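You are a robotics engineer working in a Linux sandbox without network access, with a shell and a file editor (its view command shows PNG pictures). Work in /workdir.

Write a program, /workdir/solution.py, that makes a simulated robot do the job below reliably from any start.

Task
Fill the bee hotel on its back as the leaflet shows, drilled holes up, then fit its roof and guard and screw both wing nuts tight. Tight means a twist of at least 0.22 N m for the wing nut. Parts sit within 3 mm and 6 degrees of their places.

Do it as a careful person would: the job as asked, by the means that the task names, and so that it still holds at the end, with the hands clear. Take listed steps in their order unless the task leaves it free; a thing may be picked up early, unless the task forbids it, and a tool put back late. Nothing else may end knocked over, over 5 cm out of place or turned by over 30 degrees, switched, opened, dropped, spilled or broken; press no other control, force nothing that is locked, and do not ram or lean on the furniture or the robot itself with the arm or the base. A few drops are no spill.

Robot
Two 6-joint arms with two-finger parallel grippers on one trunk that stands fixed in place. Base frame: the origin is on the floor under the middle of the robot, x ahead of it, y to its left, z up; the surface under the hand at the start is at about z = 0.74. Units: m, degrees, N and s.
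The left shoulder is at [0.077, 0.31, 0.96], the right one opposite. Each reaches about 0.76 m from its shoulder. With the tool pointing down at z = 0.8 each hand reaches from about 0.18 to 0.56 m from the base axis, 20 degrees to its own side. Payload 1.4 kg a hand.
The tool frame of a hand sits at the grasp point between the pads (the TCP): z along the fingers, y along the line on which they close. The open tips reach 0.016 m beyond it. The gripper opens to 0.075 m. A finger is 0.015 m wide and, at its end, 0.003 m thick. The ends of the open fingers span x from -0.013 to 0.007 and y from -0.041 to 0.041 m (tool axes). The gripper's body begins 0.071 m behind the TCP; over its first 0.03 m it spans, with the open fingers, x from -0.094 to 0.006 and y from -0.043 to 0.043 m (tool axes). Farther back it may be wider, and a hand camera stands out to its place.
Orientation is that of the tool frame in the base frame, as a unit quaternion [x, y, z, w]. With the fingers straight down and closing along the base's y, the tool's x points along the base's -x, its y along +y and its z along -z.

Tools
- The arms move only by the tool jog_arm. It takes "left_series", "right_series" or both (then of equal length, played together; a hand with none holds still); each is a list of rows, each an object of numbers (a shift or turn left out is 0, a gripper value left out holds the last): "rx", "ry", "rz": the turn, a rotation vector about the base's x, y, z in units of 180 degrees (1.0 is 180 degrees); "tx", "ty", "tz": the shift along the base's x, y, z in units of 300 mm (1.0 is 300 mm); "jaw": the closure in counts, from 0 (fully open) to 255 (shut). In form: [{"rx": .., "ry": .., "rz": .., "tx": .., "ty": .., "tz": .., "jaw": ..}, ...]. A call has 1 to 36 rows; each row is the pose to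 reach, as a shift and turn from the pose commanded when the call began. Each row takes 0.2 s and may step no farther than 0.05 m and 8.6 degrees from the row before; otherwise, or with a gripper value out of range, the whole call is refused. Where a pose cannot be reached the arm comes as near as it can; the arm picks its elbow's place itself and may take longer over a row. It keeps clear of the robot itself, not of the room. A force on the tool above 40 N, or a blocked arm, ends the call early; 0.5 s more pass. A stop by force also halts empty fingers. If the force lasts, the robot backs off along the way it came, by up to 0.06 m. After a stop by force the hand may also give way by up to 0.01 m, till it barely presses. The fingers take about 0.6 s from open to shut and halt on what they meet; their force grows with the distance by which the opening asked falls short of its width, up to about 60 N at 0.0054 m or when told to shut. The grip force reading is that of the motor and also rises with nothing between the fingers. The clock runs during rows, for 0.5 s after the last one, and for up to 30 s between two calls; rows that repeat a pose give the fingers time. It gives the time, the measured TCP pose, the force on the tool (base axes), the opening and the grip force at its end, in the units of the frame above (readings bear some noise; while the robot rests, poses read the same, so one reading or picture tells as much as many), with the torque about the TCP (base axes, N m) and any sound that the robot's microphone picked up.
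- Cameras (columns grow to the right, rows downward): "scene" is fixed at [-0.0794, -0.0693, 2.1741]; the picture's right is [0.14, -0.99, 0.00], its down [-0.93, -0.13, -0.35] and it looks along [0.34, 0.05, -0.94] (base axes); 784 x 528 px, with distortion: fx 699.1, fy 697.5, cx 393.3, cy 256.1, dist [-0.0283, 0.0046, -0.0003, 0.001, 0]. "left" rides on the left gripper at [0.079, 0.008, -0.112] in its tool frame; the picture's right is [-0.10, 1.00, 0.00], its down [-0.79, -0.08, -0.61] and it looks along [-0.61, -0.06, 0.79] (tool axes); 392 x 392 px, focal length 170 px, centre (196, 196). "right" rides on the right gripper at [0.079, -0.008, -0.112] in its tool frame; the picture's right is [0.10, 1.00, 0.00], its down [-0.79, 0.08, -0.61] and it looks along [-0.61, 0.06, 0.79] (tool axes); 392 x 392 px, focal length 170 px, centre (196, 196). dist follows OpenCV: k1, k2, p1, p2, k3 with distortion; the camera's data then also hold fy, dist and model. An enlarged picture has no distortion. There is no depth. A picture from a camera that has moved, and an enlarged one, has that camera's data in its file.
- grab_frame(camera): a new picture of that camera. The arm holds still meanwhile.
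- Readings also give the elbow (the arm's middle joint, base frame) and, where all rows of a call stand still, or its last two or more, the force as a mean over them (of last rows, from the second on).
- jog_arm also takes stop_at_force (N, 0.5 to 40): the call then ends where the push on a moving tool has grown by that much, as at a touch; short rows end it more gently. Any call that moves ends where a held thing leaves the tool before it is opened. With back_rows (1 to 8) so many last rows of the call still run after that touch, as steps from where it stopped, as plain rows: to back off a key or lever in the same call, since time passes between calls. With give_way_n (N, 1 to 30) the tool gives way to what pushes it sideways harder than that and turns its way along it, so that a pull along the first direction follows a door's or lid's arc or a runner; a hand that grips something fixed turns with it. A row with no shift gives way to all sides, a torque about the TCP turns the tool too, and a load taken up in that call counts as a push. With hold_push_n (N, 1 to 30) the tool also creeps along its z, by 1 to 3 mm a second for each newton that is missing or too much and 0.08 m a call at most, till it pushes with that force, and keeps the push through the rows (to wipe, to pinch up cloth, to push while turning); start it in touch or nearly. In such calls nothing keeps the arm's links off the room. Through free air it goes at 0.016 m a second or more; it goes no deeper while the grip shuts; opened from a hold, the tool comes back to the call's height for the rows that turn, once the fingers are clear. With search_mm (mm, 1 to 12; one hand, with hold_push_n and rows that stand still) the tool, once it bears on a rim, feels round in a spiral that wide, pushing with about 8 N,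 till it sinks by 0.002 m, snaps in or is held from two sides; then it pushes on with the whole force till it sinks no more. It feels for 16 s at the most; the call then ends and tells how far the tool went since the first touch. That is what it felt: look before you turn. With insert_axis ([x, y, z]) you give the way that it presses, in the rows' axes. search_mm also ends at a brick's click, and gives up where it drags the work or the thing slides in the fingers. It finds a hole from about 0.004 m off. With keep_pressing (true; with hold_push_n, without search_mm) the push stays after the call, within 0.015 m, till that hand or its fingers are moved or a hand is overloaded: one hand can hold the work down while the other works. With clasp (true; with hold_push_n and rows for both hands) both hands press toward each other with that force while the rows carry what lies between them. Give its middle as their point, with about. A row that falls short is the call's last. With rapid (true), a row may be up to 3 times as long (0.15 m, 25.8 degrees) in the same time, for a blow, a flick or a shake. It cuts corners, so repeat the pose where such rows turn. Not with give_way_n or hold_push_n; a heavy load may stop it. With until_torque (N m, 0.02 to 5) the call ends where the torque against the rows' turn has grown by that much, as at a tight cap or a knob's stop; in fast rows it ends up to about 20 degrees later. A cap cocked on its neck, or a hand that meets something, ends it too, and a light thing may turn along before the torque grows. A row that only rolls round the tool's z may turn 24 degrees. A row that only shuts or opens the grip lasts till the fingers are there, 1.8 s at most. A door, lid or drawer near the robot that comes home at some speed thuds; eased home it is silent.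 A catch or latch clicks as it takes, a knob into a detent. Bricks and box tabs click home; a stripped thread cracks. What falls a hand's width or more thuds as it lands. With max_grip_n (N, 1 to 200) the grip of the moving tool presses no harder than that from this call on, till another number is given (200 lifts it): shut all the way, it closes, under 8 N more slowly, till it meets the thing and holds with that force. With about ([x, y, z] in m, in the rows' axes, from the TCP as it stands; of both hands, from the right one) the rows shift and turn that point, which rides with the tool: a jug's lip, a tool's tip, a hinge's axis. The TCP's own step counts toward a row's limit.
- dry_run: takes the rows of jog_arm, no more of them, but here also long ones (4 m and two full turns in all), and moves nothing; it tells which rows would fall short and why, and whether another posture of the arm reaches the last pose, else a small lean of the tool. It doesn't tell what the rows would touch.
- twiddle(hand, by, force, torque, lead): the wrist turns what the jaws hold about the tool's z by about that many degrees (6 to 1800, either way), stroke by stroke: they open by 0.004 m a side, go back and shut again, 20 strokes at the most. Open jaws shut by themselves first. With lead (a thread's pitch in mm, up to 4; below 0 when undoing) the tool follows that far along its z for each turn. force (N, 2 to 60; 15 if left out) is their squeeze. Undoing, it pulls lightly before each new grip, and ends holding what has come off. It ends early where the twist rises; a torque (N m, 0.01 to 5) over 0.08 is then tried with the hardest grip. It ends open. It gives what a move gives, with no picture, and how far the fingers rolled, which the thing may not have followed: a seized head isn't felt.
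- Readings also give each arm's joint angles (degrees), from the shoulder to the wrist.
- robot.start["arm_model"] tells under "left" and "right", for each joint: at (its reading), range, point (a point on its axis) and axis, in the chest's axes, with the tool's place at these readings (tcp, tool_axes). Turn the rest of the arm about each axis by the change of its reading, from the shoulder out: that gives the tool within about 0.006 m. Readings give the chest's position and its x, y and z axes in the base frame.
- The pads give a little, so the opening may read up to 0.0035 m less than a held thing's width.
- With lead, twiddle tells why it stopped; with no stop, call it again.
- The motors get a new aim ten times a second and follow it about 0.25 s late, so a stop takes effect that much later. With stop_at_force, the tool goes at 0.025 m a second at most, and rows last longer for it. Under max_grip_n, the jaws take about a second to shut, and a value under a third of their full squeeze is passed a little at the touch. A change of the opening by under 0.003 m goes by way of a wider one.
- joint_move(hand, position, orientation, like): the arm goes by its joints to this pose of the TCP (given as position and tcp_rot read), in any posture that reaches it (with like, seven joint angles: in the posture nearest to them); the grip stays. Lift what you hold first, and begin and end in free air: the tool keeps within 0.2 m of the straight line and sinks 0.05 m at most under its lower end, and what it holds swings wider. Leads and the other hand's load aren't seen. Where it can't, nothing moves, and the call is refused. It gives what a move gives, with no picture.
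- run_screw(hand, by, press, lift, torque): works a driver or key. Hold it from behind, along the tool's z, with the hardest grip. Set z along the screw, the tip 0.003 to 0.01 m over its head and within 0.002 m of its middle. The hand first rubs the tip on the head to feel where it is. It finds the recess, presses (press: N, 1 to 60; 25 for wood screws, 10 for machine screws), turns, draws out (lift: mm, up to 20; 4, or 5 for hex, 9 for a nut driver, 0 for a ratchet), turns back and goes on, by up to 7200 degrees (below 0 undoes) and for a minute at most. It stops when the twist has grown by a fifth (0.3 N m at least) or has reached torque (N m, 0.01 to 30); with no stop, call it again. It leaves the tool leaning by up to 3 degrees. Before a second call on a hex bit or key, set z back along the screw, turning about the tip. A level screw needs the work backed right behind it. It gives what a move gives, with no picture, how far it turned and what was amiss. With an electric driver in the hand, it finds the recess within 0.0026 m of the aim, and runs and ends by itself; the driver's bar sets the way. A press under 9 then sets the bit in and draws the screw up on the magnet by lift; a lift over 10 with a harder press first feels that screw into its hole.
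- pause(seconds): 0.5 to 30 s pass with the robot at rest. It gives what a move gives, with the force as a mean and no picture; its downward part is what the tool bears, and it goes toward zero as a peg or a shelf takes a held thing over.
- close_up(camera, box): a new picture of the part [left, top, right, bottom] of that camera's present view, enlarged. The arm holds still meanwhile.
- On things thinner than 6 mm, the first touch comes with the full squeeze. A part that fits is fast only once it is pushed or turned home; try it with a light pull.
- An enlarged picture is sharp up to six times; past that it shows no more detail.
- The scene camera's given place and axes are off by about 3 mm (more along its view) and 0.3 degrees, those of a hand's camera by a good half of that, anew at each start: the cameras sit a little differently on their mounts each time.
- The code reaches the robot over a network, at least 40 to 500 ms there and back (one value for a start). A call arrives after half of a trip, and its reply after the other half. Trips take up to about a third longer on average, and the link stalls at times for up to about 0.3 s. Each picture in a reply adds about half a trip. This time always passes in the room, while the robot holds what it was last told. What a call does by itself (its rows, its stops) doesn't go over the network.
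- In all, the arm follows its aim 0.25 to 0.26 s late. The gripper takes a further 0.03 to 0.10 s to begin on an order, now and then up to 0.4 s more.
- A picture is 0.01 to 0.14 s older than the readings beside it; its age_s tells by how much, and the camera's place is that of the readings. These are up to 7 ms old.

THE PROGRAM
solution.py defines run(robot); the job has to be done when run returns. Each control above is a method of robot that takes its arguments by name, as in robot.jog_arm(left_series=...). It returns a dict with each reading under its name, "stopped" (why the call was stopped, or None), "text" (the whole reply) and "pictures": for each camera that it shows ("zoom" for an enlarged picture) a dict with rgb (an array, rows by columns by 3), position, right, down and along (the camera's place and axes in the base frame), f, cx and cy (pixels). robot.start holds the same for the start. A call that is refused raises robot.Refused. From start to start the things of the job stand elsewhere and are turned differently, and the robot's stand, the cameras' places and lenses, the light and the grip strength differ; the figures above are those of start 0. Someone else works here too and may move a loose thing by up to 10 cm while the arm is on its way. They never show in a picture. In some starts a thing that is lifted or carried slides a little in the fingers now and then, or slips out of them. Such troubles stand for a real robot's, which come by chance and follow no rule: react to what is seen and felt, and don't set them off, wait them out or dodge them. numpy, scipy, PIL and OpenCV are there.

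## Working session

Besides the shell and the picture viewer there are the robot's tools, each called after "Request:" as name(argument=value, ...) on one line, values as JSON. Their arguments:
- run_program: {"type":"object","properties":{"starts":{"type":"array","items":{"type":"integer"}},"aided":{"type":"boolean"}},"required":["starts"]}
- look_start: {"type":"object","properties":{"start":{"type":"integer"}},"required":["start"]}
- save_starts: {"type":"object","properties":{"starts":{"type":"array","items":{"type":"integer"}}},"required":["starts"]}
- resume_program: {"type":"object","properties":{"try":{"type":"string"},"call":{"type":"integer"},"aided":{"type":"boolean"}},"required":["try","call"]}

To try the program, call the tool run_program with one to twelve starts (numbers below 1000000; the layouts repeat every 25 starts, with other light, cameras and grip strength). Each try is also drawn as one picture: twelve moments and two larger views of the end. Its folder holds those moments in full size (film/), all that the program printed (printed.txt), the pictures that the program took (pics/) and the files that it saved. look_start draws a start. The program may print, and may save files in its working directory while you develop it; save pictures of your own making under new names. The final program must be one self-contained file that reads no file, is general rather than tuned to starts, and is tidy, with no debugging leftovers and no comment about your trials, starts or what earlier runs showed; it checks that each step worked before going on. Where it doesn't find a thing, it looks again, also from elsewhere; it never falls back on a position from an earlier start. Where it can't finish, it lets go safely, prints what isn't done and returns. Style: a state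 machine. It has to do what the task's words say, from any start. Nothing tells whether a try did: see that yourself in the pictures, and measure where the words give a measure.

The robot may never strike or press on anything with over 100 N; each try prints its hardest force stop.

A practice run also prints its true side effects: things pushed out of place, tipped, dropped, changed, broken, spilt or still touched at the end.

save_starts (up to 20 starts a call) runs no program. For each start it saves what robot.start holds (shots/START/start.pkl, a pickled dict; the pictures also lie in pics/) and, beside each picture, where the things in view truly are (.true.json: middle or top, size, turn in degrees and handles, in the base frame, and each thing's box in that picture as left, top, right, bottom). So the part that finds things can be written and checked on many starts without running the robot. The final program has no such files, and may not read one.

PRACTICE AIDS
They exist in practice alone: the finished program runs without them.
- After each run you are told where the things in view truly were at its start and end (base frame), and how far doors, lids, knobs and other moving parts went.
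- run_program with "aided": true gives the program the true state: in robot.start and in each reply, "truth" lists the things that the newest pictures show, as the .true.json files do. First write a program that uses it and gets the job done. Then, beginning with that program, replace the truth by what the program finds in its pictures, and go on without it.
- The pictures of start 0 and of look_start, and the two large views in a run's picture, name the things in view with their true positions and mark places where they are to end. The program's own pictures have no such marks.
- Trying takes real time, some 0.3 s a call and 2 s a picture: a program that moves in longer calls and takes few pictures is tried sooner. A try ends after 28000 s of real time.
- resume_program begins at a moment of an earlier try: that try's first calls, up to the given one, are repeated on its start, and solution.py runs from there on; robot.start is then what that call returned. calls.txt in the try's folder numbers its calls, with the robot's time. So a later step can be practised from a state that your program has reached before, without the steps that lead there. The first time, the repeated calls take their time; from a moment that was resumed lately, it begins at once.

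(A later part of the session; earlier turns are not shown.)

```bash
cd /workdir; cat src/arm.py src/calib.py src/world.py
```

```text
from kin import *
from plan import *

FRICTION_BAND, BACKLASH = vec(0.27, 0.4, 0.3, 0.3, 0.25, 0.22), 0.12
ROW_SHIFT, ROW_TURN, ROW_TIME, MOST_ROWS = 0.047, math.radians(8.2), 0.2, 36
STIFFNESS = np.radians([80, 80, 80, 10, 10, 5])
SHAKES = np.outer([1.2, -1, 0.8, -0.65, 0.5, -0.4, 0.3, -0.2, 0, 0, 0, 0], [0.6, 1, -1, 1, 0.7, 0.7])
FULL_GAP, HEAVY = 0.075, 1.0
NO_PUSH = np.zeros(6)


class Setback(Exception):
    """A step did not work."""


class Slip(Setback):
    """What the hand held has left it."""


class Load:
    """A thing in the hand: its pose in the tool frame as gripped and as last seen, its width, and the weight borne."""

    def __init__(self, thing, T, width):
        self.thing, self.gripped, self.T, self.width, self.weight = thing, T, T, width, thing.kind.weight
        self.misfits = 0


def wrist_play(q):
    """The hand's weight takes up the play of the fourth joint."""
    return np.multiply.outer(0.27 * np.tanh((179 - q[..., 1:4].sum(-1)) / 7), np.eye(6)[3])


def row_cost(A, B):
    """How many rows of the greatest length lie between two poses."""
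    d = difference(B, A)
    return max(norm(d[:3]) / ROW_SHIFT, norm(d[3:]) / ROW_TURN, 1e-6)


def joint_steps(corners):
    """The joint angles at every few degrees along a way."""
    steps = [np.array(corners[0], float)]
    for a, b in zip(corners, corners[1:]):
        steps += list(np.linspace(a, b, int(np.abs(b - a).max() / 3) + 2)[1:])
    return steps


class Arm:
    """One arm: its readings, its calibration, its moves and its camera."""

    def __init__(self, robot, side):
        self.robot, self.side = robot, side
        self.offsets, self.shift, self.mount = np.zeros(6), np.zeros(3), np.zeros(6)
        self.q = self.wood = self.load = None
        self.sag = np.zeros(6)
        self.read(robot.start)
        self.aim = self.q.copy()
        self.lens = robot.start["pictures"][side]
        self.camera = inv(forward(side, self.q)) @ camera_pose(self.lens)

    def follow(self, motors):
        """Take over new motor angles; the first link trails its motor by the backlash."""
        first = motors[0] if self.q is None else np.clip(self.q[0], motors[0] - BACKLASH, motors[0] + BACKLASH)
        self.q = vec(first, *motors[1:])

    def read(self, reply):
        side = self.side
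        q = np.array(reply[side + "_joint angles"], float)[[0, 1, 3, 4, 5, 6]]
        scale = np.repeat([1 / 0.0002, 1 / 0.001], 3)
        miss = difference(pose(quat_matrix(reply[side + "_tcp_rot"]), reply[side + "_position"]), forward(side, q))
        J = jacobian(side, q) * scale[:, None]
        self.follow(q + np.degrees(np.linalg.solve(J.T @ J + np.eye(6) / 0.0007 ** 2, J.T @ (miss * scale))))
        self.gap = reply[side + "_finger_gap"]
        self.reply = reply

    @property
    def T(self):
        """Where the tool truly is."""
        return self.tool(self.q)

    def tool(self, q):
        return shifted(forward(self.side, q + self.offsets + wrist_play(q + self.offsets)), self.shift)

    def joints(self, T):
        """The joint readings at which the tool is truly at T."""
        q = inverse(self.side, shifted(T, -self.shift))
        return q - wrist_play(q) - self.offsets

    def look(self, point=None, size=None):
        """A new picture: the whole view, or an enlarged one that spans `size` metres around the point."""
        if point is None:
            return self.view(self.robot.grab_frame(camera=self.side)["pictures"][self.side])
        local = apply(inv(self.T @ nudged(self.camera, self.mount)), point)
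        scale, width = self.lens["f"] / max(local[2], 0.02), len(self.lens["rgb"])
        half = np.clip(scale * size / 2, width / 12, width / 2)
        u, v = np.clip(scale * local[:2] + (self.lens["cx"], self.lens["cy"]), half, width - half)
        return self.crop([u - half, v - half, u + half, v + half])

    def crop(self, box):
        return self.view(self.robot.close_up(camera=self.side, box=[float(b) for b in box])["pictures"]["zoom"])

    def view(self, data):
        motors = inverse(self.side, camera_pose(data) @ inv(self.camera))
        if np.isfinite(motors).all():
            self.follow(motors)
        hand = Body(hand_shape(round(self.gap * 1000)), self.T)
        view = View(data, self.T @ nudged(self.camera, self.mount), hand, self.wood)
        self.wood = view.wood
        return view

    def spheres(self, gap=None):
        return hand_spheres(round(1000 * (self.gap if gap is None else gap)), -MIRROR[self.side])

    def outline(self, gap=None):
        """Balls that fill the hand and its load, in the tool frame."""
        load = [placed(self.load.T, self.load.thing.shape.spheres)] if self.load else []
        return np.vstack([self.spheres(gap), *load])

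    def held(self):
        return [Body(self.load.thing.shape, self.T @ self.load.T)] if self.load else []

    def station(self, radius, azimuth, lean, height):
        """Joint angles that put the camera at this distance from the shoulder's axis, `azimuth` to the outer side."""
        R = tool_axes(-MIRROR[self.side] * azimuth, lean)
        eye = ARM_BASE[self.side] * (1, 1, 0) + turn(Z, -MIRROR[self.side] * azimuth) @ vec(radius, 0, height)
        return self.joints(pose(R, eye - R @ self.camera[:3, 3]))

    def command(self, q, push=NO_PUSH):
        """What to ask of the soft joints so that they rest at q, bear the load and exert the push (force, torque)."""
        if self.load is not None and self.load.weight:
            lever = forward(self.side, q)[:3, :3] @ apply(self.load.T, self.load.thing.shape.middle)
            push = push + self.load.weight * np.append(Z, cross(lever, Z))
        return q + self.sag + (jacobian(self.side, q).T @ push / STIFFNESS if push.any() else 0)

    def play(self, path, gap=None, **options):
        """Command these joint angles row by row; False if the twist asked for ended the move."""
        if not np.isfinite(path).all():
            raise Setback("the way is out of reach")
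        corners, path = [self.aim] + list(np.clip(path, JOINT_LOW, JOINT_HIGH)), []
        for a, b in zip(corners, corners[1:]):
            rows = row_cost(forward(self.side, a), forward(self.side, b)) / (2.9 if options.get("rapid") else 1.02)
            path += list(np.linspace(a, b, int(rows) + 2)[1:])
        for first in range(0, len(path), MOST_ROWS):
            part, start = path[first:first + MOST_ROWS], forward(self.side, self.aim)
            steps = [difference(forward(self.side, q), start) / np.repeat([0.3, math.pi], 3) for q in part]
            rows = [dict(zip(("tx", "ty", "tz", "rx", "ry", "rz"), map(float, step))) for step in steps]
            if gap is not None:
                rows = [dict(row, jaw=int(np.clip(round(255 * (1 - gap / FULL_GAP)), 0, 255))) for row in rows]
            self.read(self.robot.jog_arm(**{self.side + "_series": rows}, **options))
            stop = self.reply["stopped"] or next((key for key in self.reply if "out of reach" in key), None)
            self.aim = self.q.copy() if stop else part[-1]
            if stop and "until_torque" in options and "torque grew" in stop:
                return False
            self.check_load(stop)
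            if stop:
                raise Setback(stop)
        return True

    def check_load(self, doubt):
        if self.load is not None and doubt:
            self.read(self.robot.pause(seconds=1.5))
        if self.load is not None and self.gap < self.load.width - 0.006:
            raise Slip(f"the {self.load.thing.kind.name} left the fingers")

    def jump(self, q):
        """Go by the joints; afterwards the commanded pose is known exactly."""
        T = forward(self.side, q)
        self.read(self.robot.joint_move(hand=self.side, position=T[:3, 3].tolist(),
                                        orientation=matrix_quat(T[:3, :3]).tolist()))
        self.aim = np.array(q)

    def timed(self, corners, speed=1.0):
        """Rows from the present command through these joint angles that start and end gently."""
        fine = joint_steps([self.aim] + list(corners))
        poses = [forward(self.side, q) for q in fine]
        cost = np.cumsum([0] + [row_cost(a, b) for a, b in zip(poses, poses[1:])]) / speed
        count = 1
        while True:
            pace = np.minimum(np.minimum(np.arange(count) + 1, count - np.arange(count)) / 3, 1)
            if pace.sum() >= cost[-1]:
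                break
            count += 1
        marks = np.cumsum(pace) / pace.sum() * cost[-1]
        return list(np.stack([np.interp(marks, cost, joint) for joint in np.transpose(fine)], 1))

    def travel(self, corners, rest=0, gap=None):
        """Swing through these joint angles, and wait for `rest` rows at the last."""
        aims = [self.command(q) for q in corners]
        aims[-1] += FRICTION_BAND * np.sign(aims[-1] - ([self.aim] + aims)[-2])
        heavy = self.load is not None and self.load.weight > HEAVY
        self.play(self.timed(aims, 0.5 if heavy else 1.0) + aims[-1:] * rest, gap)

    def settle(self, T, tolerance, tries=2):
        """Bring the tool to T: a fading shake works the joints out of their friction, and what remains is learnt."""
        q = self.joints(T)
        for _ in range(tries):
            aim = self.command(q)
            self.play(self.timed([aim]) + list(aim + SHAKES))
            miss = norm((self.T - T)[:3, 3])
            self.sag = np.clip(self.sag + (q - self.q) * (0.9 if miss > 0.003 else 0.5), -2.5, 2.5)
            if miss < tolerance:
                break

    def glide(self, A, B, speed, rest=True):
        """Move the tool straight from A to B, leading it by the joints' friction; at rest the lead is dropped."""
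        d = difference(B, A)
        count = max(2, math.ceil(max(norm(d[:3]), 0.15 * norm(d[3:])) / speed / ROW_TIME))
        line = self.joints(np.array([between(A, B, s) for s in np.linspace(0, 1, count + 1)]))
        if not np.isfinite(line).all():
            raise Setback("the way is out of reach")
        lead = FRICTION_BAND * np.clip((line[-1] - line[0]) / 0.4, -1, 1)
        path = [self.command(q) + lead for q in line[1:]]
        self.play(path + path[-1:] * 2 + ([path[-1] - lead] if rest else []))

    def led(self, poses):
        """Rows through these tool poses that lead each joint by its friction."""
        line = self.joints(np.array(poses))
        return [self.command(q) + FRICTION_BAND * np.clip((q - last) / 0.2, -1, 1) for last, q in zip(line, line[1:])]

    def wiggle(self, T, radius):
        """Circle round T, widening and narrowing again, and rock about the vertical meanwhile."""
        self.play(self.led([nudged(T, radius * math.sin(s) * vec(math.cos(11 * s), math.sin(11 * s), 0, 0, 0, 3 * math.sin(15 * s)))
                            for s in np.linspace(0, math.pi, MOST_ROWS + 1)]))

    def push(self, force, twist=0.0):
        """Press down and twist clockwise from where the tool is, without forcing it sideways."""
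        aim = self.command(self.q, vec(0, 0, -force, 0, 0, -twist))
        self.play(self.timed([aim], 0.3) + [aim] * 2)

    def take(self, load):
        self.load = load
        if load.weight > HEAVY:
            self.push(0)

    def open(self, gap):
        self.load = None
        self.play([self.aim], gap)

    def shut(self, force):
        self.play([self.aim], 0.0, max_grip_n=force)
from arm import *

USUAL_POSTURE = vec(0, 25, 80, 75, 90, 0)
ERROR_SPREAD = vec(0.7, 0.4, 0.4, 2.2, 1.6, 2.0, 0.003, 0.003, 0.002, 0.0013, 0.0013, 0.0013, 0.002, 0.002, 0.002)
CASE_SPREAD = vec(0.05, 0.05, 0.002, 10)
POSE_NOISE = np.repeat([0.0005, math.radians(0.08)], 3)


class Sighting:
    """The case as one picture showed it, kept in the camera's own frame."""

    def __init__(self, arm, view, fit):
        self.arm, self.q, self.seen = arm, arm.q.copy(), inv(view.T) @ fit.T
        covariance = 1.5 * np.linalg.inv(fit.information + np.eye(6)) + np.diag(POSE_NOISE ** 2)
        self.weight = np.linalg.cholesky(np.linalg.inv(covariance)).T

    @property
    def case(self):
        return self.arm.tool(self.q) @ nudged(self.arm.camera, self.arm.mount) @ self.seen


def calibrate(sightings):
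    """Set the arms' errors so that all sightings agree on one level case. Gives its pose and each sighting's misfit."""
    arms = list(dict.fromkeys(s.arm for s in sightings))
    first = sightings[0].case

    def adopt(x):
        for arm, errors in zip(arms, x[4:].reshape(len(arms), -1) * ERROR_SPREAD):
            arm.offsets, drift, arm.mount = np.split(errors, [6, 9])
            swing = forward(arm.side, USUAL_POSTURE + arm.offsets) - forward(arm.side, USUAL_POSTURE)
            arm.shift = drift - swing[:3, 3]
        own = x[:4] * CASE_SPREAD
        return pose(turn(Z, heading(first[:, 0]) + own[3]), vec(*first[:2, 3], TABLE) + own[:3])

    def misses(x):
        case = adopt(x)
        return np.array([s.weight @ difference(s.case, case) for s in sightings])

    x = np.zeros(4 + len(arms) * len(ERROR_SPREAD))
    for step in range(6):
        r = misses(x)
        trust = np.repeat(1 / (1 + (r * r).mean(1) / (4 if step > 1 else 1e4)), 6)
        J = np.stack([(misses(x + 1e-4 * e) - r).ravel() / 1e-4 for e in np.eye(len(x))], 1)
        x -= np.linalg.solve(J.T @ (J * trust[:, None]) + np.eye(len(x)), J.T @ (trust * r.ravel()) + x)
    return adopt(x), np.sqrt((misses(x) ** 2).mean(1))


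def viewpoint(arm, point, distance, lean, side=0.0, roll=0.0):
    """Joint angles from which the camera has the point well in view, leaning further out where reach asks for it."""
    azimuth = heading(point - ARM_BASE[arm.side])
    for more in range(0, 50, 5):
        R = turn(turn(Z, azimuth) @ X, side) @ tool_axes(azimuth, lean + more, roll)
        q = arm.joints(pose(R, point - R @ (arm.camera[:3, 3] + distance * unit([-0.17, 0, 1]))))
        if joint_margin(q) > 4:
            return q
    return None
from find import *
from arm import *
import collections

TOUCHING, ROOMY, FAR_OFF = 0.002, 0.012, 0.03
BLOCKER_COST = 15.0
UNSEEN_TOP = TABLE + 0.078
PROBE = 0.008


def gaps(poses, spheres, bodies, most=FAR_OFF):
    """For each pose of the spheres, their least distance to each body, up to `most`."""
    centres = carried(poses, spheres[:, :3]).reshape(-1, 3)
    radii = np.tile(spheres[:, 3], len(poses))
    low, high, reach = centres.min(0), centres.max(0), most + spheres[:, 3].max()
    found = np.full((len(poses), len(bodies)), most)
    for k, body in enumerate(bodies):
        if norm(body.middle - body.middle.clip(low, high)) < body.shape.radius + reach:
            local = body.local(centres)
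            near = np.flatnonzero((np.abs(local - body.shape.middle) - body.shape.half).max(1) < radii + most)
            for part in np.array_split(near, len(near) // 8000 + 1) if len(near) else ():
                np.minimum.at(found[:, k], part // len(spheres), body.shape.distance(local[part]) - radii[part])
    return found


def lowest(poses, spheres):
    return (carried(poses, spheres[:, :3])[..., 2] - spheres[:, 3]).min(-1)


class World:
    """All that is known of the table: the things on it and the room between them."""

    def __init__(self):
        self.things = [Thing(TRUNK, np.eye(4))]
        self.in_hand, self.reserved = [], []

    def one(self, kind):
        return next((thing for thing in self.things if thing.kind is kind), None)

    def loose(self, kind):
        return [thing for thing in self.things if thing.kind is kind and thing.seat is None]

    def hotel(self):
        """The case and the parts fitted to it."""
        return [thing for thing in self.things if thing.kind is CASE or thing.seat is not None]

    def landmark(self):
        """The piece by which the hotel is seen best."""
        return next((part for part in self.hotel() if part.kind is GUARD), self.one(CASE))

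    def missing(self, wanted):
        return wanted - collections.Counter(thing.kind for thing in self.things if thing.seat is None)

    def without(self, *things):
        """What stands on the table, but for these things."""
        return [thing for thing in self.things if thing not in things and thing not in self.in_hand]

    def known(self, *but):
        return self.without(self.one(TRUNK), *but)

    def solids(self, *but):
        """The things that can hide others."""
        return [thing for thing in self.known(*but) if thing.kind not in GROUND]

    def take(self, thing):
        self.in_hand = self.hotel() if thing.kind is CASE else [thing]

    def put(self, thing, T):
        self.in_hand = []
        self.move(thing, T)

    def forget(self, thing):
        self.in_hand = []
        self.things = self.without(thing)

    def reserve(self, site):
        """Keep the room free that the case and its roof take at this pose."""
        self.reserved = [Body(CASE.shape, site), Body(ROOF.shape, site @ ROOF_PLACE.T)]

    def move(self, thing, T):
        """Note a thing's new pose; the parts of the hotel go together."""
        case = self.one(CASE)
        if thing.seat is not None:
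            thing, T = case, T @ inv(thing.seat)
        thing.T = T
        for part in self.things:
            if part.seat is not None:
                part.T = case.T @ part.seat

    def crowding(self, poses, spheres, others, target=None, roomy=ROOMY):
        """What it costs to be at each pose among the others, and which loose ones would first have to go.

        The table, the tray and the thing to be gripped may be approached very closely."""
        room = np.column_stack([gaps(poses, spheres, others, roomy), lowest(poses, spheres) - TABLE])
        room += TOUCHING * np.array([other.kind in GROUND or other is target for other in others] + [True])
        stays = np.array([other.kind in (*FIXED, CASE) or other.seat is not None or other is target for other in others] + [True])
        blocked = room < TOUCHING
        cost = excess(-room.clip(TOUCHING), -roomy, 0.45 * roomy).sum(1) + BLOCKER_COST * blocked.sum(1)
        cost[(blocked & stays).any(1)] = np.inf
        return cost, [[others[k] for k in np.flatnonzero(row)] for row in blocked[:, :-1]]

    def spots(self, arm, thing, radius, count=6):
        """Level, free places in easy reach of the arm where a thing of this radius can be set down, with their costs."""
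        x, y = np.meshgrid(np.arange(0.2, 0.56, 0.012), np.arange(-0.72, 0.72, 0.012))
        points = np.stack([x.ravel(), y.ravel(), np.full(x.size, TABLE)], 1)
        away = np.linalg.norm((points - ARM_BASE[arm.side])[:, :2], axis=1)
        x, y, _ = self.one(BENCH).local(points).T
        keep = (np.abs(away - 0.37) < 0.13) & (np.minimum(x - TABLE_FRONT, np.minimum(TABLE_LEFT - y, y - TABLE_RIGHT)) > radius + 0.03)
        points, cost = points[keep], excess(np.abs(away[keep] - 0.37), 0.03, 0.05)
        ground = [other for other in self.things if other.kind in GROUND]
        for slab in ground:
            points[(np.abs(slab.local(points)[:, :2]) < np.subtract(TRAY_HALF, radius + PROBE)).all(1), 2] = TRAY
        steps = np.linspace(-radius, radius, round(radius / PROBE) + 2)
        disc = np.array([(a, b, PROBE + 0.001, PROBE) for a in steps for b in steps if math.hypot(a, b) < radius + PROBE])
        poses = shifted(np.eye(4), points)
        cost[gaps(poses, disc, ground, 0.001).min(1) < 0] = np.inf
        others = [other for other in self.solids(thing) if other.seat is None] + self.reserved
        room = gaps(poses, vec(0, 0, 0.01, radius)[None], others, 0.07).min(1)
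        cost += np.where(room > 0.015, excess(-room, -0.07, 0.025), np.inf)
        found = []
        while len(found) < count and np.isfinite(cost).any():
            best = np.argmin(cost)
            found.append((points[best], cost[best]))
            cost[np.linalg.norm(points - points[best], axis=1) < 0.045] = np.inf
        return found

    def route(self, arm, goal, gap=None):
        """Corners of a way for the arm to these joint angles: up, across above everything, and down."""
        if joint_margin(goal) < -1:
            raise Setback("the goal is out of reach")
        spheres, others = arm.outline(max(arm.gap, gap or 0)), self.without()
        level = TABLE + 0.03 if self.one(CASE) in self.in_hand else UNSEEN_TOP
        middle = arm.station(0.3, -MIRROR[arm.side] * heading(arm.tool((arm.q + goal) / 2)[:3, 3] - ARM_BASE[arm.side]), 20, 1.12)
        for height in level + np.arange(0.008, 0.16, 0.015):
            up, down = rise(arm, arm.q, spheres, height), rise(arm, goal, spheres, height)[::-1]
            for detour in ([], [middle]):
                poses = np.array([arm.tool(q) for q in joint_steps([up[-1], *detour, down[0]])])
                room = gaps(poses, spheres, others)
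                needed = [min(0.018, room[0, k] - 0.002, room[-1, k] - 0.002) if other.kind in (TRUNK, LEAFLET) else 0.018
                          for k, other in enumerate(others)]
                if lowest(poses, spheres).min() > level and (room > needed).all():
                    return up[1:] + detour + down
        raise Setback("there is no free way for the arm")


def rise(arm, q, spheres, height):
    """Joint angles from q straight up till the spheres are above the height; the hand leans out where it has to."""
    corners, T = [q], arm.tool(q)
    across = cross(unit((T[:3, 3] - ARM_BASE[arm.side]) * (1, 1, 0)), Z)
    while lowest(T, spheres) < height - 0.001:
        T = shifted(T, min(0.025, height - lowest(T, spheres)) * Z)
        poses = np.array([turned(T, turn(across, lean), T[:3, 3]) for lean in range(0, 25, 3)])
        reached = np.flatnonzero(joint_margin(arm.joints(poses)) > 1.5)
        if not len(reached):
            break
        T = poses[reached[0]]
        corners.append(arm.joints(T))
    return corners
```

```bash
cd /workdir; cat src/planner.py
```

```text
from world import *

HOVER, LOOK_HEIGHT = 0.04, 0.011
SPARE_GAPS, RELEASE_GAP = (0.022, 0.011), 0.009
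REGRIP_COST = 9.0
COMPARTMENTS = [(a * 0.055, b * 0.045, 0) for a in (-1, 1) for b in (-1, 1)]


class Goals:
    """Poses at which a thing may be let go, with what each costs and the things that lie in its way."""

    def __init__(self, poses, costs, place=None, blockers=None):
        self.poses, self.costs, self.place = np.array(poses).reshape(-1, 4, 4), np.array(costs, float), place
        self.blockers = blockers or [[]] * len(self.costs)


class Transfer:
    """One pick and one release. `frame` is the thing's own frame turned by a symmetry, `hand` the tool's pose in it."""

    def __init__(self, arm, thing, grip, frame, hand, gap, release):
        self.arm, self.thing, self.grip, self.frame, self.hand, self.gap = arm, thing, grip, frame, hand, gap
        self.release, self.cost, self.blockers = release, release.cost, list(release.blockers)

    @property
    def T(self):
        return self.thing.T @ self.frame @ self.hand


class Release:
    """Where a held thing is to be let go: in its place, or on the table when that is None."""

    def __init__(self, cost=np.inf, T=None, place=None, gap=None, blockers=()):
        self.cost, self.T, self.place, self.gap, self.blockers = cost, T, place, gap, blockers


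def way_out(hands):
    """The direction in which open fingers leave a thing: upward, along their pads."""
    closing = hands[..., :3, 1]
    up = Z - closing * closing[..., 2:]
    return up / np.linalg.norm(up, axis=-1, keepdims=True).clip(1e-6)


def lean_of(hands):
    return np.degrees(np.arccos(np.clip(-hands[..., 2, 2], -1, 1)))


def strain(arm, hands, lift, easy_lean, most_lean):
    """What each tool pose costs the arm, which also has to reach it lifted; infinite where it can't."""
    cost, lean = np.full(hands.shape[:-2], np.inf), lean_of(hands)
    keep = lean < most_lean
    q = arm.joints(hands[keep])
    margin = np.minimum(joint_margin(q), joint_margin(arm.joints(shifted(hands[keep], lift * Z))))
    cost[keep] = np.where(margin > 2.5, excess(-margin, -14, 7) + (q[:, 5] / 150) ** 2 + (lean[keep] / easy_lean) ** 2, np.inf)
    return cost


def cheapest(costs, count):
    order = np.argsort(costs, axis=None)[:count]
    return order[np.isfinite(costs.ravel()[order])]


class Planner:
    """Chooses the arm, the grip and the goal for the next move of a thing."""

    def __init__(self, world, arms):
        self.world, self.arms, self.failures, self.settled = world, arms, [], None

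    def shun(self, hand):
        """Make poses like this one, at which a step has failed, dearer."""
        self.failures.append(hand)

    def shunned(self, hands):
        cost = np.zeros(hands.shape[:-2])
        for failed in self.failures:
            near = np.linalg.norm(hands[..., :3, 3] - failed[:3, 3], axis=-1) < 0.025
            cost += 2.0 * near * ((hands[..., :3, :3] * failed[:3, :3]).sum((-1, -2)) > 2.85)
        return cost

    def insertions(self, thing, place):
        seat = self.world.one(CASE).T @ place.T
        others = [other for other in self.world.without(thing, *self.world.hotel()) if other.kind is not TRUNK]
        cost, blockers = self.world.crowding(seat[None], thing.shape.spheres, others, roomy=0.004)
        poses = [shifted(seat, height * Z) @ same for height in place.releases for same in place.turns]
        costs = np.repeat(cost + 60 * np.array(place.releases), len(place.turns))
        return Goals(poses, costs, place, blockers * len(poses))

    def rests(self, arm, thing):
        """Ways to set a thing down: upright, or if need be lying with its top toward the arm."""
        kind, poses, costs = thing.kind, [], []
        tilts = (0, -12, 12, -22, 22) if kind is NUT else (0,)
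        standing = [(turn(X, tilt), range(0, 360, 15), REGRIP_COST + abs(tilt) / 15) for tilt in tilts]
        lying = [(R @ same, None, 2.5 * REGRIP_COST) for R, _, _ in kind.postures[1:] for same in (UPRIGHT, turn(Z, 180))]
        for postures in (standing, lying):
            radius = max((np.linalg.norm(((kind.shape.corners - kind.shape.middle) @ R.T)[:, :2], axis=1).max()
                          for R, _, _ in postures), default=0)
            for spot, spot_cost in self.world.spots(arm, thing, radius) if postures else ():
                for R, yaws, cost in postures:
                    facing = heading(ARM_BASE[arm.side] - spot) - heading(R[:, 2])
                    for yaw in yaws or facing + np.arange(-45, 46, 15):
                        poses.append(kind.resting(turn(Z, yaw) @ R, *spot))
                        costs.append(cost + spot_cost)
        return Goals(poses, costs)

    def pick_costs(self, arm, thing):
        """The tool poses for each grip, symmetry and skew, and what each costs before looking at the room."""
        kind = thing.kind
        hands = thing.T @ kind.symmetries[:, None] @ np.array([grip.skewed for grip in kind.grips])[:, None]
        costs = strain(arm, hands, 0.03, 35, 80) + (SKEWS / 9) ** 2 + (SKEWS != 0) + self.shunned(hands)
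        return hands, costs + np.array([grip.cost for grip in kind.grips])[:, None, None]

    def roof_costs(self, poses):
        """For each pose of the case, the strain of bringing the roof there; it is too large to be set down on the way."""
        best = np.full(len(poses), 30.0 * len(self.world.loose(ROOF)))
        for roof in self.world.loose(ROOF):
            for arm in self.arms:
                picks = self.pick_costs(arm, roof)[1].min((1, 2))
                usable = cheapest(picks, 60)
                hands = poses[:, None] @ ROOF_PLACE.T @ np.array([grip.T for grip in ROOF.grips])[usable]
                costs = picks[usable] + strain(arm, hands, ROOF_PLACE.entry + LOOK_HEIGHT + 0.015, 15, 30)
                best = np.minimum(best, costs.min(1, initial=np.inf))
        return best

    def site_costs(self, poses):
        """How well the case would stand at each pose for the rest of the job, and what lies in its way there."""
        def farthest(side, points):
            return np.linalg.norm(carried(poses, points)[..., :2] - ARM_BASE[side][:2], axis=-1).max(-1)

        world = self.world
        cost = excess(farthest("left", COMPARTMENTS), 0.46, 0.04) + excess(farthest("right", COMPARTMENTS), 0.48, 0.06)
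        cost += excess(farthest("right", [(0, 0.125, 0)]), 0.47, 0.04)
        for stud in (vec(STUD_X, 0, 0), vec(-STUD_X, 0, 0)):
            cost += excess(np.minimum(*(farthest(side, [stud]) for side in ARM_BASE)), 0.43, 0.015)
        feet = CASE.shape.spheres[CASE.shape.spheres[:, 2] < 0.02] + (0, 0, 0.001, 0)
        eaves = placed(ROOF_PLACE.T, ROOF.shape.spheres[ROOF.shape.spheres[:, 2] < 0.02])
        for spheres, inset, scale in ((feet, 0.025, 0.012), (eaves, 0.005, 0.02)):
            front = carried(inv(world.one(BENCH).T) @ poses, spheres[:, :3])[..., 0].min(-1)
            cost += excess(TABLE_FRONT - front, -inset, scale)
        others = world.without(*world.hotel())
        large = [other for other in others if other.kind in (*GROUND, LEAFLET, ROOF, GUARD)]
        small = [other for other in others if other not in large and other.kind is not TRUNK]
        blockers = [[] for _ in poses]
        for part in np.array_split(cheapest(cost, 900), 9):
            if len(part):
                room = gaps(poses[part], np.vstack([feet, eaves]), large).min(1)
                cost[part] += np.where(room > 0.004, excess(-room, -0.02, 0.009), np.inf)
                room = gaps(poses[part], feet, small, 0.05)
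                cost[part] += np.where(room < 0.015, 6.0, excess(-room, -0.05, 0.025)).sum(1)
                for k, row in zip(part, room < 0.015):
                    blockers[k] = [small[j] for j in np.flatnonzero(row)] or None
                cost[part] += self.roof_costs(poses[part])
        cost[[row == [] for row in blockers]] = np.inf
        return cost, [row or [] for row in blockers]

    def sites(self):
        """The best poses for the case in the lane between the tray and the parts board."""
        case, bench = self.world.one(CASE), self.world.one(BENCH)
        places = [apply(bench.T, (x, y, 0))[:2] for x in np.arange(-0.11, 0.03, 0.015) for y in np.arange(-0.345, -0.23, 0.015)]
        turns = np.array([turn(Z, heading(bench.T[:, 0]) + yaw) for yaw in range(0, 360, 30)])
        poses = np.array([pose(R, (*place, TABLE)) for R in turns for place in places])
        cost, blockers = self.site_costs(poses)
        best = cheapest(cost + (1 - poses[:, :3, 0] @ case.T[:3, 0]), 60)
        return Goals(poses[best], cost[best], None, [blockers[k] for k in best])

    def better_sites(self):
        """The sites to which the case should be moved; None if it may stay, which holds until it is found elsewhere."""
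        case = self.world.one(CASE)
        if self.settled is None or norm(difference(case.T, self.settled) * np.repeat([1, 0.1], 3)) > 0.02:
            sites, bother = self.sites(), 4 if self.world.hotel() == [case] else 15
            if sites.costs.min(initial=np.inf) + bother < self.site_costs(case.T[None])[0][0]:
                return sites
            self.settled = case.T
        return None

    def goal_strain(self, arm, goals, hand):
        """The cost of each goal for a thing held with the tool at `hand` in its frame, before looking at the room."""
        hands = goals.poses @ hand
        costs = goals.costs + self.shunned(hands)
        if arm.load is not None:
            costs += (3 - (hands[:, :3, :3] * arm.T[:3, :3]).sum((1, 2))) / 8
        if goals.place is None:
            return costs + strain(arm, hands, HOVER, 35, 70)
        return costs + strain(arm, hands, goals.place.entry + LOOK_HEIGHT, 15, 33)

    def release(self, arm, thing, hand, width, options):
        """The best of the goals for a thing held with the tool at `hand` in its frame."""
        best = Release()
        others = self.world.without(*self.world.hotel()) if thing.kind is CASE else self.world.without(thing)
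        for goals in options:
            costs = self.goal_strain(arm, goals, hand)
            chosen = cheapest(costs, 100)
            if len(chosen) and costs[chosen[0]] < best.cost:
                gap = min(width + (RELEASE_GAP if goals.place else SPARE_GAPS[0]), FULL_GAP)
                crowding, blockers = self.world.crowding(goals.poses[chosen] @ hand, arm.spheres(gap), others,
                                                         roomy=0.005 if goals.place else ROOMY)
                if arm.load is not None:
                    crowding[[bool(goals.blockers[k] + row) for k, row in zip(chosen, blockers)]] = np.inf
                k = np.argmin(costs[chosen] + crowding)
                if costs[chosen[k]] + crowding[k] < best.cost:
                    best = Release(costs[chosen[k]] + crowding[k], goals.poses[chosen[k]], goals.place, gap,
                                   goals.blockers[chosen[k]] + blockers[k])
        return best

    def transfer(self, arm, thing, options, limit):
        """The cheapest pick and release by this arm, if there is one under the limit."""
        kind, best = thing.kind, None
        hands, picks = self.pick_costs(arm, thing)
        bounds = picks.min((1, 2))
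        for k in np.flatnonzero(bounds < limit):
            bounds[k] += min(self.goal_strain(arm, goals, kind.grips[k].T).min(initial=np.inf) for goals in options)
        for k in np.argsort(bounds):
            if bounds[k] >= limit:
                break
            grip, chosen = kind.grips[k], cheapest(picks[k], 60)
            release = self.release(arm, thing, grip.T, grip.width, options)
            for gap in sorted({min(grip.width + spare, FULL_GAP) for spare in SPARE_GAPS}, reverse=True):
                if release.cost + picks[k].min() >= limit:
                    break
                crowding, blockers = self.world.crowding(hands[k].reshape(-1, 4, 4)[chosen], arm.spheres(gap), self.world.without(), thing)
                costs = picks[k].ravel()[chosen] + crowding + release.cost
                j = np.argmin(costs)
                if costs[j] < limit:
                    same, skew = divmod(chosen[j], len(SKEWS))
                    best = Transfer(arm, thing, grip, kind.symmetries[same], grip.skewed[skew], gap, release)
                    best.cost = limit = costs[j]
                    best.blockers += blockers[j]
        return best

    def options(self, arm, thing, place, sites):
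        """The goals for a thing: its place, if that is due, and spots on the table; for the case, its sites."""
        if thing.kind is CASE:
            return [sites]
        return ([self.insertions(thing, place)] if place else []) + [self.rests(arm, thing)]

    def best(self, things, place=None, sites=None):
        """The cheapest transfer of any of the things, by either arm."""
        best = None
        pairs = [(norm((thing.middle - ARM_BASE[arm.side])[:2]), thing, arm) for thing in things for arm in self.arms]
        pairs = sorted((entry for entry in pairs if entry[0] < 0.79), key=lambda entry: abs(entry[0] - 0.35))
        for direct in (True, False) if place else (False,):
            for _, thing, arm in pairs:
                limit = best.cost if best else 200.0
                if direct or limit > REGRIP_COST + 2:
                    options = [self.insertions(thing, place)] if direct else self.options(arm, thing, None, sites)
                    best = self.transfer(arm, thing, options, limit) or best
        return best
```

```bash
cd /workdir; cat src/scout.py
```

```text
from calib import *
from planner import *

PARK, STILL = (0.22, 60, 0, 1.12), 6
CASE_STATIONS = [(0.32, -35, 5, 1.08), (0.34, -25, 20, 1.1), (0.28, -50, 12, 1.1)]
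CALIBRATION_VIEWS = [(0.27, 15, -25, -60), (0.3, 35, -20, 45), (0.26, 10, 0, 0), (0.32, 40, 0, 0), (0.3, 35, 20, -45),
                     (0.27, 15, 25, 60)]
SURVEY_STATIONS = ([(0.17, azimuth, 12, 1.09) for azimuth in (30, -15, -60)]
                   + [(0.31, azimuth, 10, 1.07) for azimuth in (-50, -20, 10, 35)]
                   + [(0.39, azimuth, 27, 1.04) for azimuth in (15, -10, -35)])
TILES = [(0, 0, 196, 196), (98, 0, 294, 196), (196, 0, 392, 196)]
SIGHTS = np.array([Z] + [turn(Z, way) @ turn(Y, slant) @ Z for slant in (18, 35, 50) for way in range(0, 360, 30)])
PLAUSIBLE = 0.5


class Crew:
    """The two arms, of which one works while the other is parked."""

    def __init__(self, robot, world):
        self.world, self.arms, self.active = world, [Arm(robot, side) for side in ARM_BASE], None

    def nearest(self, point):
        return min(self.arms, key=lambda arm: norm(point - ARM_BASE[arm.side]) - 0.05 * (arm is self.active))

    def go(self, arm, q, rest=0, gap=None):
        if self.active is not arm:
            self.park()
        self.active = arm
        arm.travel(self.world.route(arm, q, gap), rest, gap)

    def park(self):
        if self.active is not None:
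            self.go(self.active, self.active.station(*PARK))
        self.active = None


def viewpoints(world, arm, body, distance, count, axis=None):
    """Joint angles from which the camera sees the body well, each from another side; the first looks along the axis."""
    azimuth = heading(body.middle - ARM_BASE[arm.side])
    turns = np.array([turn(turn(Z, azimuth) @ X, side) @ tool_axes(azimuth, lean, roll)
                      for lean in range(0, 61, 10) for side in (-25, 0, 25) for roll in (-50, 0, 50)])
    right, down, along = np.moveaxis(-SIGHTS @ turns @ arm.camera[:3, :3], -1, 0)
    which, sight = np.nonzero((np.abs(right) < 0.45 * along) & (np.abs(down + 0.58 * along) < 0.22 * along))
    which, sight, further = np.tile(which, 4), np.tile(sight, 4), np.repeat([0, 0.04, 0.09, 0.16], len(which))
    eyes = body.middle + SIGHTS[sight] * (distance + further)[:, None]
    hands = shifted(np.array([pose(R) for R in turns])[which], eyes - turns[which] @ arm.camera[:3, 3])
    q, others, probes = arm.joints(hands), world.solids(body), apply(body.T, some(body.shape.points, 24))
    hidden = np.array([np.any([other.hides(body.middle + distance * way, probes, 0) for other in others
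                               if norm(other.middle - body.middle) < other.shape.radius + 0.1] or [probes[:, 0] < 0], 0).mean()
                       for way in SIGHTS])
    cost = 14 * further + 5 * hidden[sight] + excess(-joint_margin(q), -10, 6) + np.abs(q - arm.q).max(1) / 90
    cost[(joint_margin(q) < 3) | (lowest(hands, arm.spheres()) < UNSEEN_TOP + 0.012)] = np.inf
    usable = np.flatnonzero(np.isfinite(cost))
    if len(usable):
        cost[usable[gaps(hands[usable], arm.spheres()[::3], world.without()).min(1) < 0.025]] = np.inf
    chosen, wish = [], 0 if axis is None else 12 * (1 - np.abs(SIGHTS[sight] @ axis))
    while len(chosen) < count and np.isfinite(cost).any():
        best = np.argmin(cost + (0 if chosen else wish))
        chosen.append(q[best])
        cost += 40 * (SIGHTS[sight] @ SIGHTS[sight[best]] - math.cos(math.radians(36))).clip(0)
    return chosen


def case_in(view, expected=()):
    """The empty case, wherever the picture shows it in the middle of the table; the arm may still be uncalibrated."""
    def fitted(guess):
        prior = spread(0.02, 0.012, 3, 5)
        return fit_edges([view], CASE.shape, guess, prior, 0.004, start=fit_edges([view], CASE.shape, guess, prior, 0.009).T)

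    suggested = Finder([view], vec(0.15, -0.35), vec(0.8, 0.35), 0.004).suggestions(CASE, [], 4)
    guesses = [*expected, *(T @ pose(turn(Z, yaw)) for _, T in suggested for yaw in range(0, 360, 90))]
    best = Fit(CASE.shape, np.eye(4))
    for _ in range(3):
        best = max([best, *map(fitted, guesses)], key=lambda fit: fit.quality)
        if best.quality > 0.76:
            break
        guesses = [best.T @ pose(turn(Z, yaw), 0.014 * way) for yaw in (0, 180) for way in (0 * X, X, -X, Y, -Y, Z, -Z)]
    return fit_edges([view], CASE.shape, best.T, spread(0.02, 0.02, 5, 5), 0.002)


def shows_holes(view, thing, height):
    """Whether the thing's end face at this height has small dark spots."""
    x, y = np.meshgrid(*[np.arange(-0.025, 0.025, 0.001)] * 2)
    pixels = view.project(apply(thing.T, np.stack([x, y, 0 * x + height], -1))).astype(np.float32)
    face = cv2.remap(view.rgb.mean(2).astype(np.float32), pixels, None, cv2.INTER_LINEAR) + 3
    inside = thing.shape.distance(np.stack([x.ravel(), y.ravel(), np.full(x.size, LENGTH / 2)], 1)) < -0.003
    return (face < 0.7 * cv2.morphologyEx(face, cv2.MORPH_CLOSE, np.ones((11, 11)))).ravel()[inside].mean() > 0.04


class Scout:
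    """Takes the pictures and keeps the world up to date with them."""

    def __init__(self, crew):
        self.crew, self.world, self.surveys = crew, crew.world, 0

    def sightings(self, arm):
        for station in CASE_STATIONS:
            self.crew.go(arm, arm.station(*station), STILL)
            first = case_in(arm.look())
            if first.quality > PLAUSIBLE:
                break
        else:
            raise Setback("the case is not in sight")
        found, case = [], Body(CASE.shape, first.T)
        for aspect in CALIBRATION_VIEWS:
            q = viewpoint(arm, case.middle, *aspect)
            if q is not None:
                self.crew.go(arm, q, STILL)
                view = arm.look(case.middle, 0.3)
                fit = case_in(view, [case.T])
                if fit.quality > 0.68:
                    found.append(Sighting(arm, view, fit))
                    case.T = calibrate(found)[0]
        return found

    def calibrate(self):
        """Learn both arms' errors from pictures of the case."""
        found = [sighting for arm in self.crew.arms for sighting in self.sightings(arm)]
        found = max(([s for s in found if s.case[:3, 0] @ one.case[:3, 0] > 0.97] for one in found), key=len, default=[])
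        case, misfits = calibrate(found) if found else (None, [])
        if any(sum(s.arm is arm and misfit < 2.5 for s, misfit in zip(found, misfits)) < 4 for arm in self.crew.arms):
            raise Setback("the pictures of the case disagree")
        self.world.things.append(Thing(CASE, case))

    def survey(self, wanted):
        """Look over the whole table, each time from other places, and find the fixtures and the loose things anew."""
        world, views = self.world, []
        change = vec(0.02, 7, 0, -0.015) * (0, 1, -1)[self.surveys % 3]
        self.surveys += 1
        for arm in sorted(self.crew.arms, key=lambda arm: arm is not self.crew.active):
            for station in SURVEY_STATIONS:
                self.crew.go(arm, arm.station(*(station + change)), STILL, FULL_GAP)
                views += [arm.crop(tile) for tile in TILES]
        finder = Finder(views)
        world.things = [thing for thing in world.things if thing.kind in FIXED] + world.hotel()
        self.find_hotel(finder)
        for kind in (BENCH, LEAFLET, BOARD):
            if world.one(kind) is None:
                found = finder.sole(kind, world.known())
                if found is None or found.quality < 0.25:
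                    raise Setback(f"the {kind.name} is not in sight")
                world.things.append(found)
        self.add(finder, wanted)

    def add(self, finder, wanted):
        """Add what the pictures show of the things that are still missing."""
        world = self.world
        for kind in (GUARD, ROOF):
            found = finder.sole(kind, world.known(), 8) if world.missing(wanted)[kind] else None
            if found is not None and found.quality > 0.4:
                world.things.append(found)
        world.things += finder.small({kind: count for kind, count in world.missing(wanted).items() if kind not in (GUARD, ROOF)},
                                     world.known())

    def pictures(self, arm, body, count, size, axis=None):
        views = []
        for q in viewpoints(self.world, arm, body, 0.165 + 0.4 * size, count, axis):
            self.crew.go(arm, q, STILL)
            views.append(arm.look(body.middle, size))
        return Finder(views, body.middle[:2] - size / 2, body.middle[:2] + size / 2)

    def search(self, body, wanted):
        """Look for the missing things around the place where one was last."""
        self.add(self.pictures(self.crew.nearest(body.middle), body, 4, 2 * body.shape.radius + 0.25), wanted)

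    def inspect(self, arm, thing):
        """Look closely at a loose thing, and at which end is drilled; False if it isn't there."""
        axis = thing.T[:3, 2].copy()
        finder = self.pictures(arm, thing, 2, 2 * thing.shape.radius + 0.05, axis if abs(axis[2]) < 0.5 else None)
        found = finder.again(thing, self.world.known(thing))
        if found.quality < PLAUSIBLE:
            return False
        thing.T = found.T
        if thing.kind in DRILLED:
            facing = [unit(view.eye - thing.middle) @ thing.T[:3, 2] for view in finder.views]
            k = np.argmax(np.abs(facing))
            if abs(facing[k]) < 0.35:
                raise Setback(f"no end of the {thing.kind.name} was in view")
            if shows_holes(finder.views[k], thing, LENGTH * (facing[k] > 0)) != (facing[k] > 0):
                thing.T = thing.T @ END_OVER_END
        return True

    def find_hotel(self, finder):
        landmark = self.world.landmark()
        found = finder.again(landmark, self.world.known(*self.world.hotel()), self.world.hotel())
        if found.quality > 0.4:
            self.world.move(landmark, found.T)
        return found.quality > 0.4

    def search_hotel(self, arm):
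        if not self.find_hotel(self.pictures(arm, self.world.landmark(), 3, 0.45)):
            raise Setback("the case is not in sight")

    def glance(self, arm, thing):
        """Correct a loose thing's pose from where the hand is; False if it isn't there."""
        view, others = arm.look(thing.middle, 2 * thing.shape.radius + 0.03), self.world.solids(thing)
        prior = spread(0.005, 0.0012, 0.8, 4, pivot=thing.middle - thing.T[:3, 3])
        fit = fit_edges([view], thing.shape, thing.T, prior, 0.002, others, sweep(view, thing, others, 0.008))
        if fit.quality > PLAUSIBLE:
            self.world.move(thing, fit.T)
        return fit.quality > PLAUSIBLE

    def see_hotel(self, arm):
        """Correct the hotel's pose from where the hand is; False if it isn't there."""
        landmark = self.world.landmark()
        view, others = arm.look(landmark.middle, 0.25), self.world.solids(landmark) + arm.held()
        guess = Body(landmark.shape, levelled(landmark.T, landmark.support))
        prior, start = spread(0.008, 0.003, 0.6, 2), sweep(view, guess, others, 0.012)
        for reach in (0.004, 0.002):
            fit = fit_edges([view], guess.shape, guess.T, prior, reach, others, start)
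            start = fit.T
        if fit.quality > PLAUSIBLE:
            self.world.move(landmark, fit.T)
        return fit.quality > PLAUSIBLE

    def see_load(self, arm):
        """Measure how the load lies in the fingers. It is taken to have slid only if that fits clearly better."""
        load, body = arm.load, arm.held()[0]
        view, others = arm.look(body.middle, 2.3 * body.shape.radius + 0.01), self.world.solids()
        pivot = -arm.T[:3, :3] @ load.gripped[:3, 3]

        def fitted(hold, give):
            prior = spread((0.001 * give, 0.0015), 0.001 * give, (0.6, 0.7 * give), 0.6, arm.T[:3, :3], pivot)
            fit = fit_edges([view], body.shape, arm.T @ hold, prior, 0.002 + 0.001 * give, others)
            return fit_edges([view], body.shape, arm.T @ hold, prior, 0.0015, others, fit.T)

        down = arm.T[:3, :3].T @ -Z * (1, 0, 1)
        still = fitted(load.gripped, 1)
        slid = max((fitted(pose(turn(Y, tilt), depth * down) @ load.gripped, 3) for depth in (0, 0.005, 0.01)
                    for tilt in (0, -7, 7)), key=lambda fit: fit.quality)
        margin = 0.2 if load.thing.kind in DIVIDERS else 0.07
        best = slid if slid.quality > max(still.quality + margin, PLAUSIBLE) else still
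        load.T = inv(arm.T) @ best.T
        if best is slid:
            load.gripped = load.T
        return best.quality

    def see_part(self, arm, part, heights, spins=(0,)):
        """The best match for a fitted part at or above its seat."""
        view, others = arm.look(part.middle, 2.3 * part.shape.radius + 0.02), self.world.solids(part)
        prior = spread(0.001, 0.003, 1.5, 1 if len(spins) == 1 else 8)
        fits = [fit_edges([view], part.shape, shifted(part.T, height * Z) @ pose(turn(Z, spin)), prior, 0.002, others)
                for height in heights for spin in spins]
        return max(fits, key=lambda fit: fit.quality - 4 * abs(fit.middle[2] - part.middle[2]))
```

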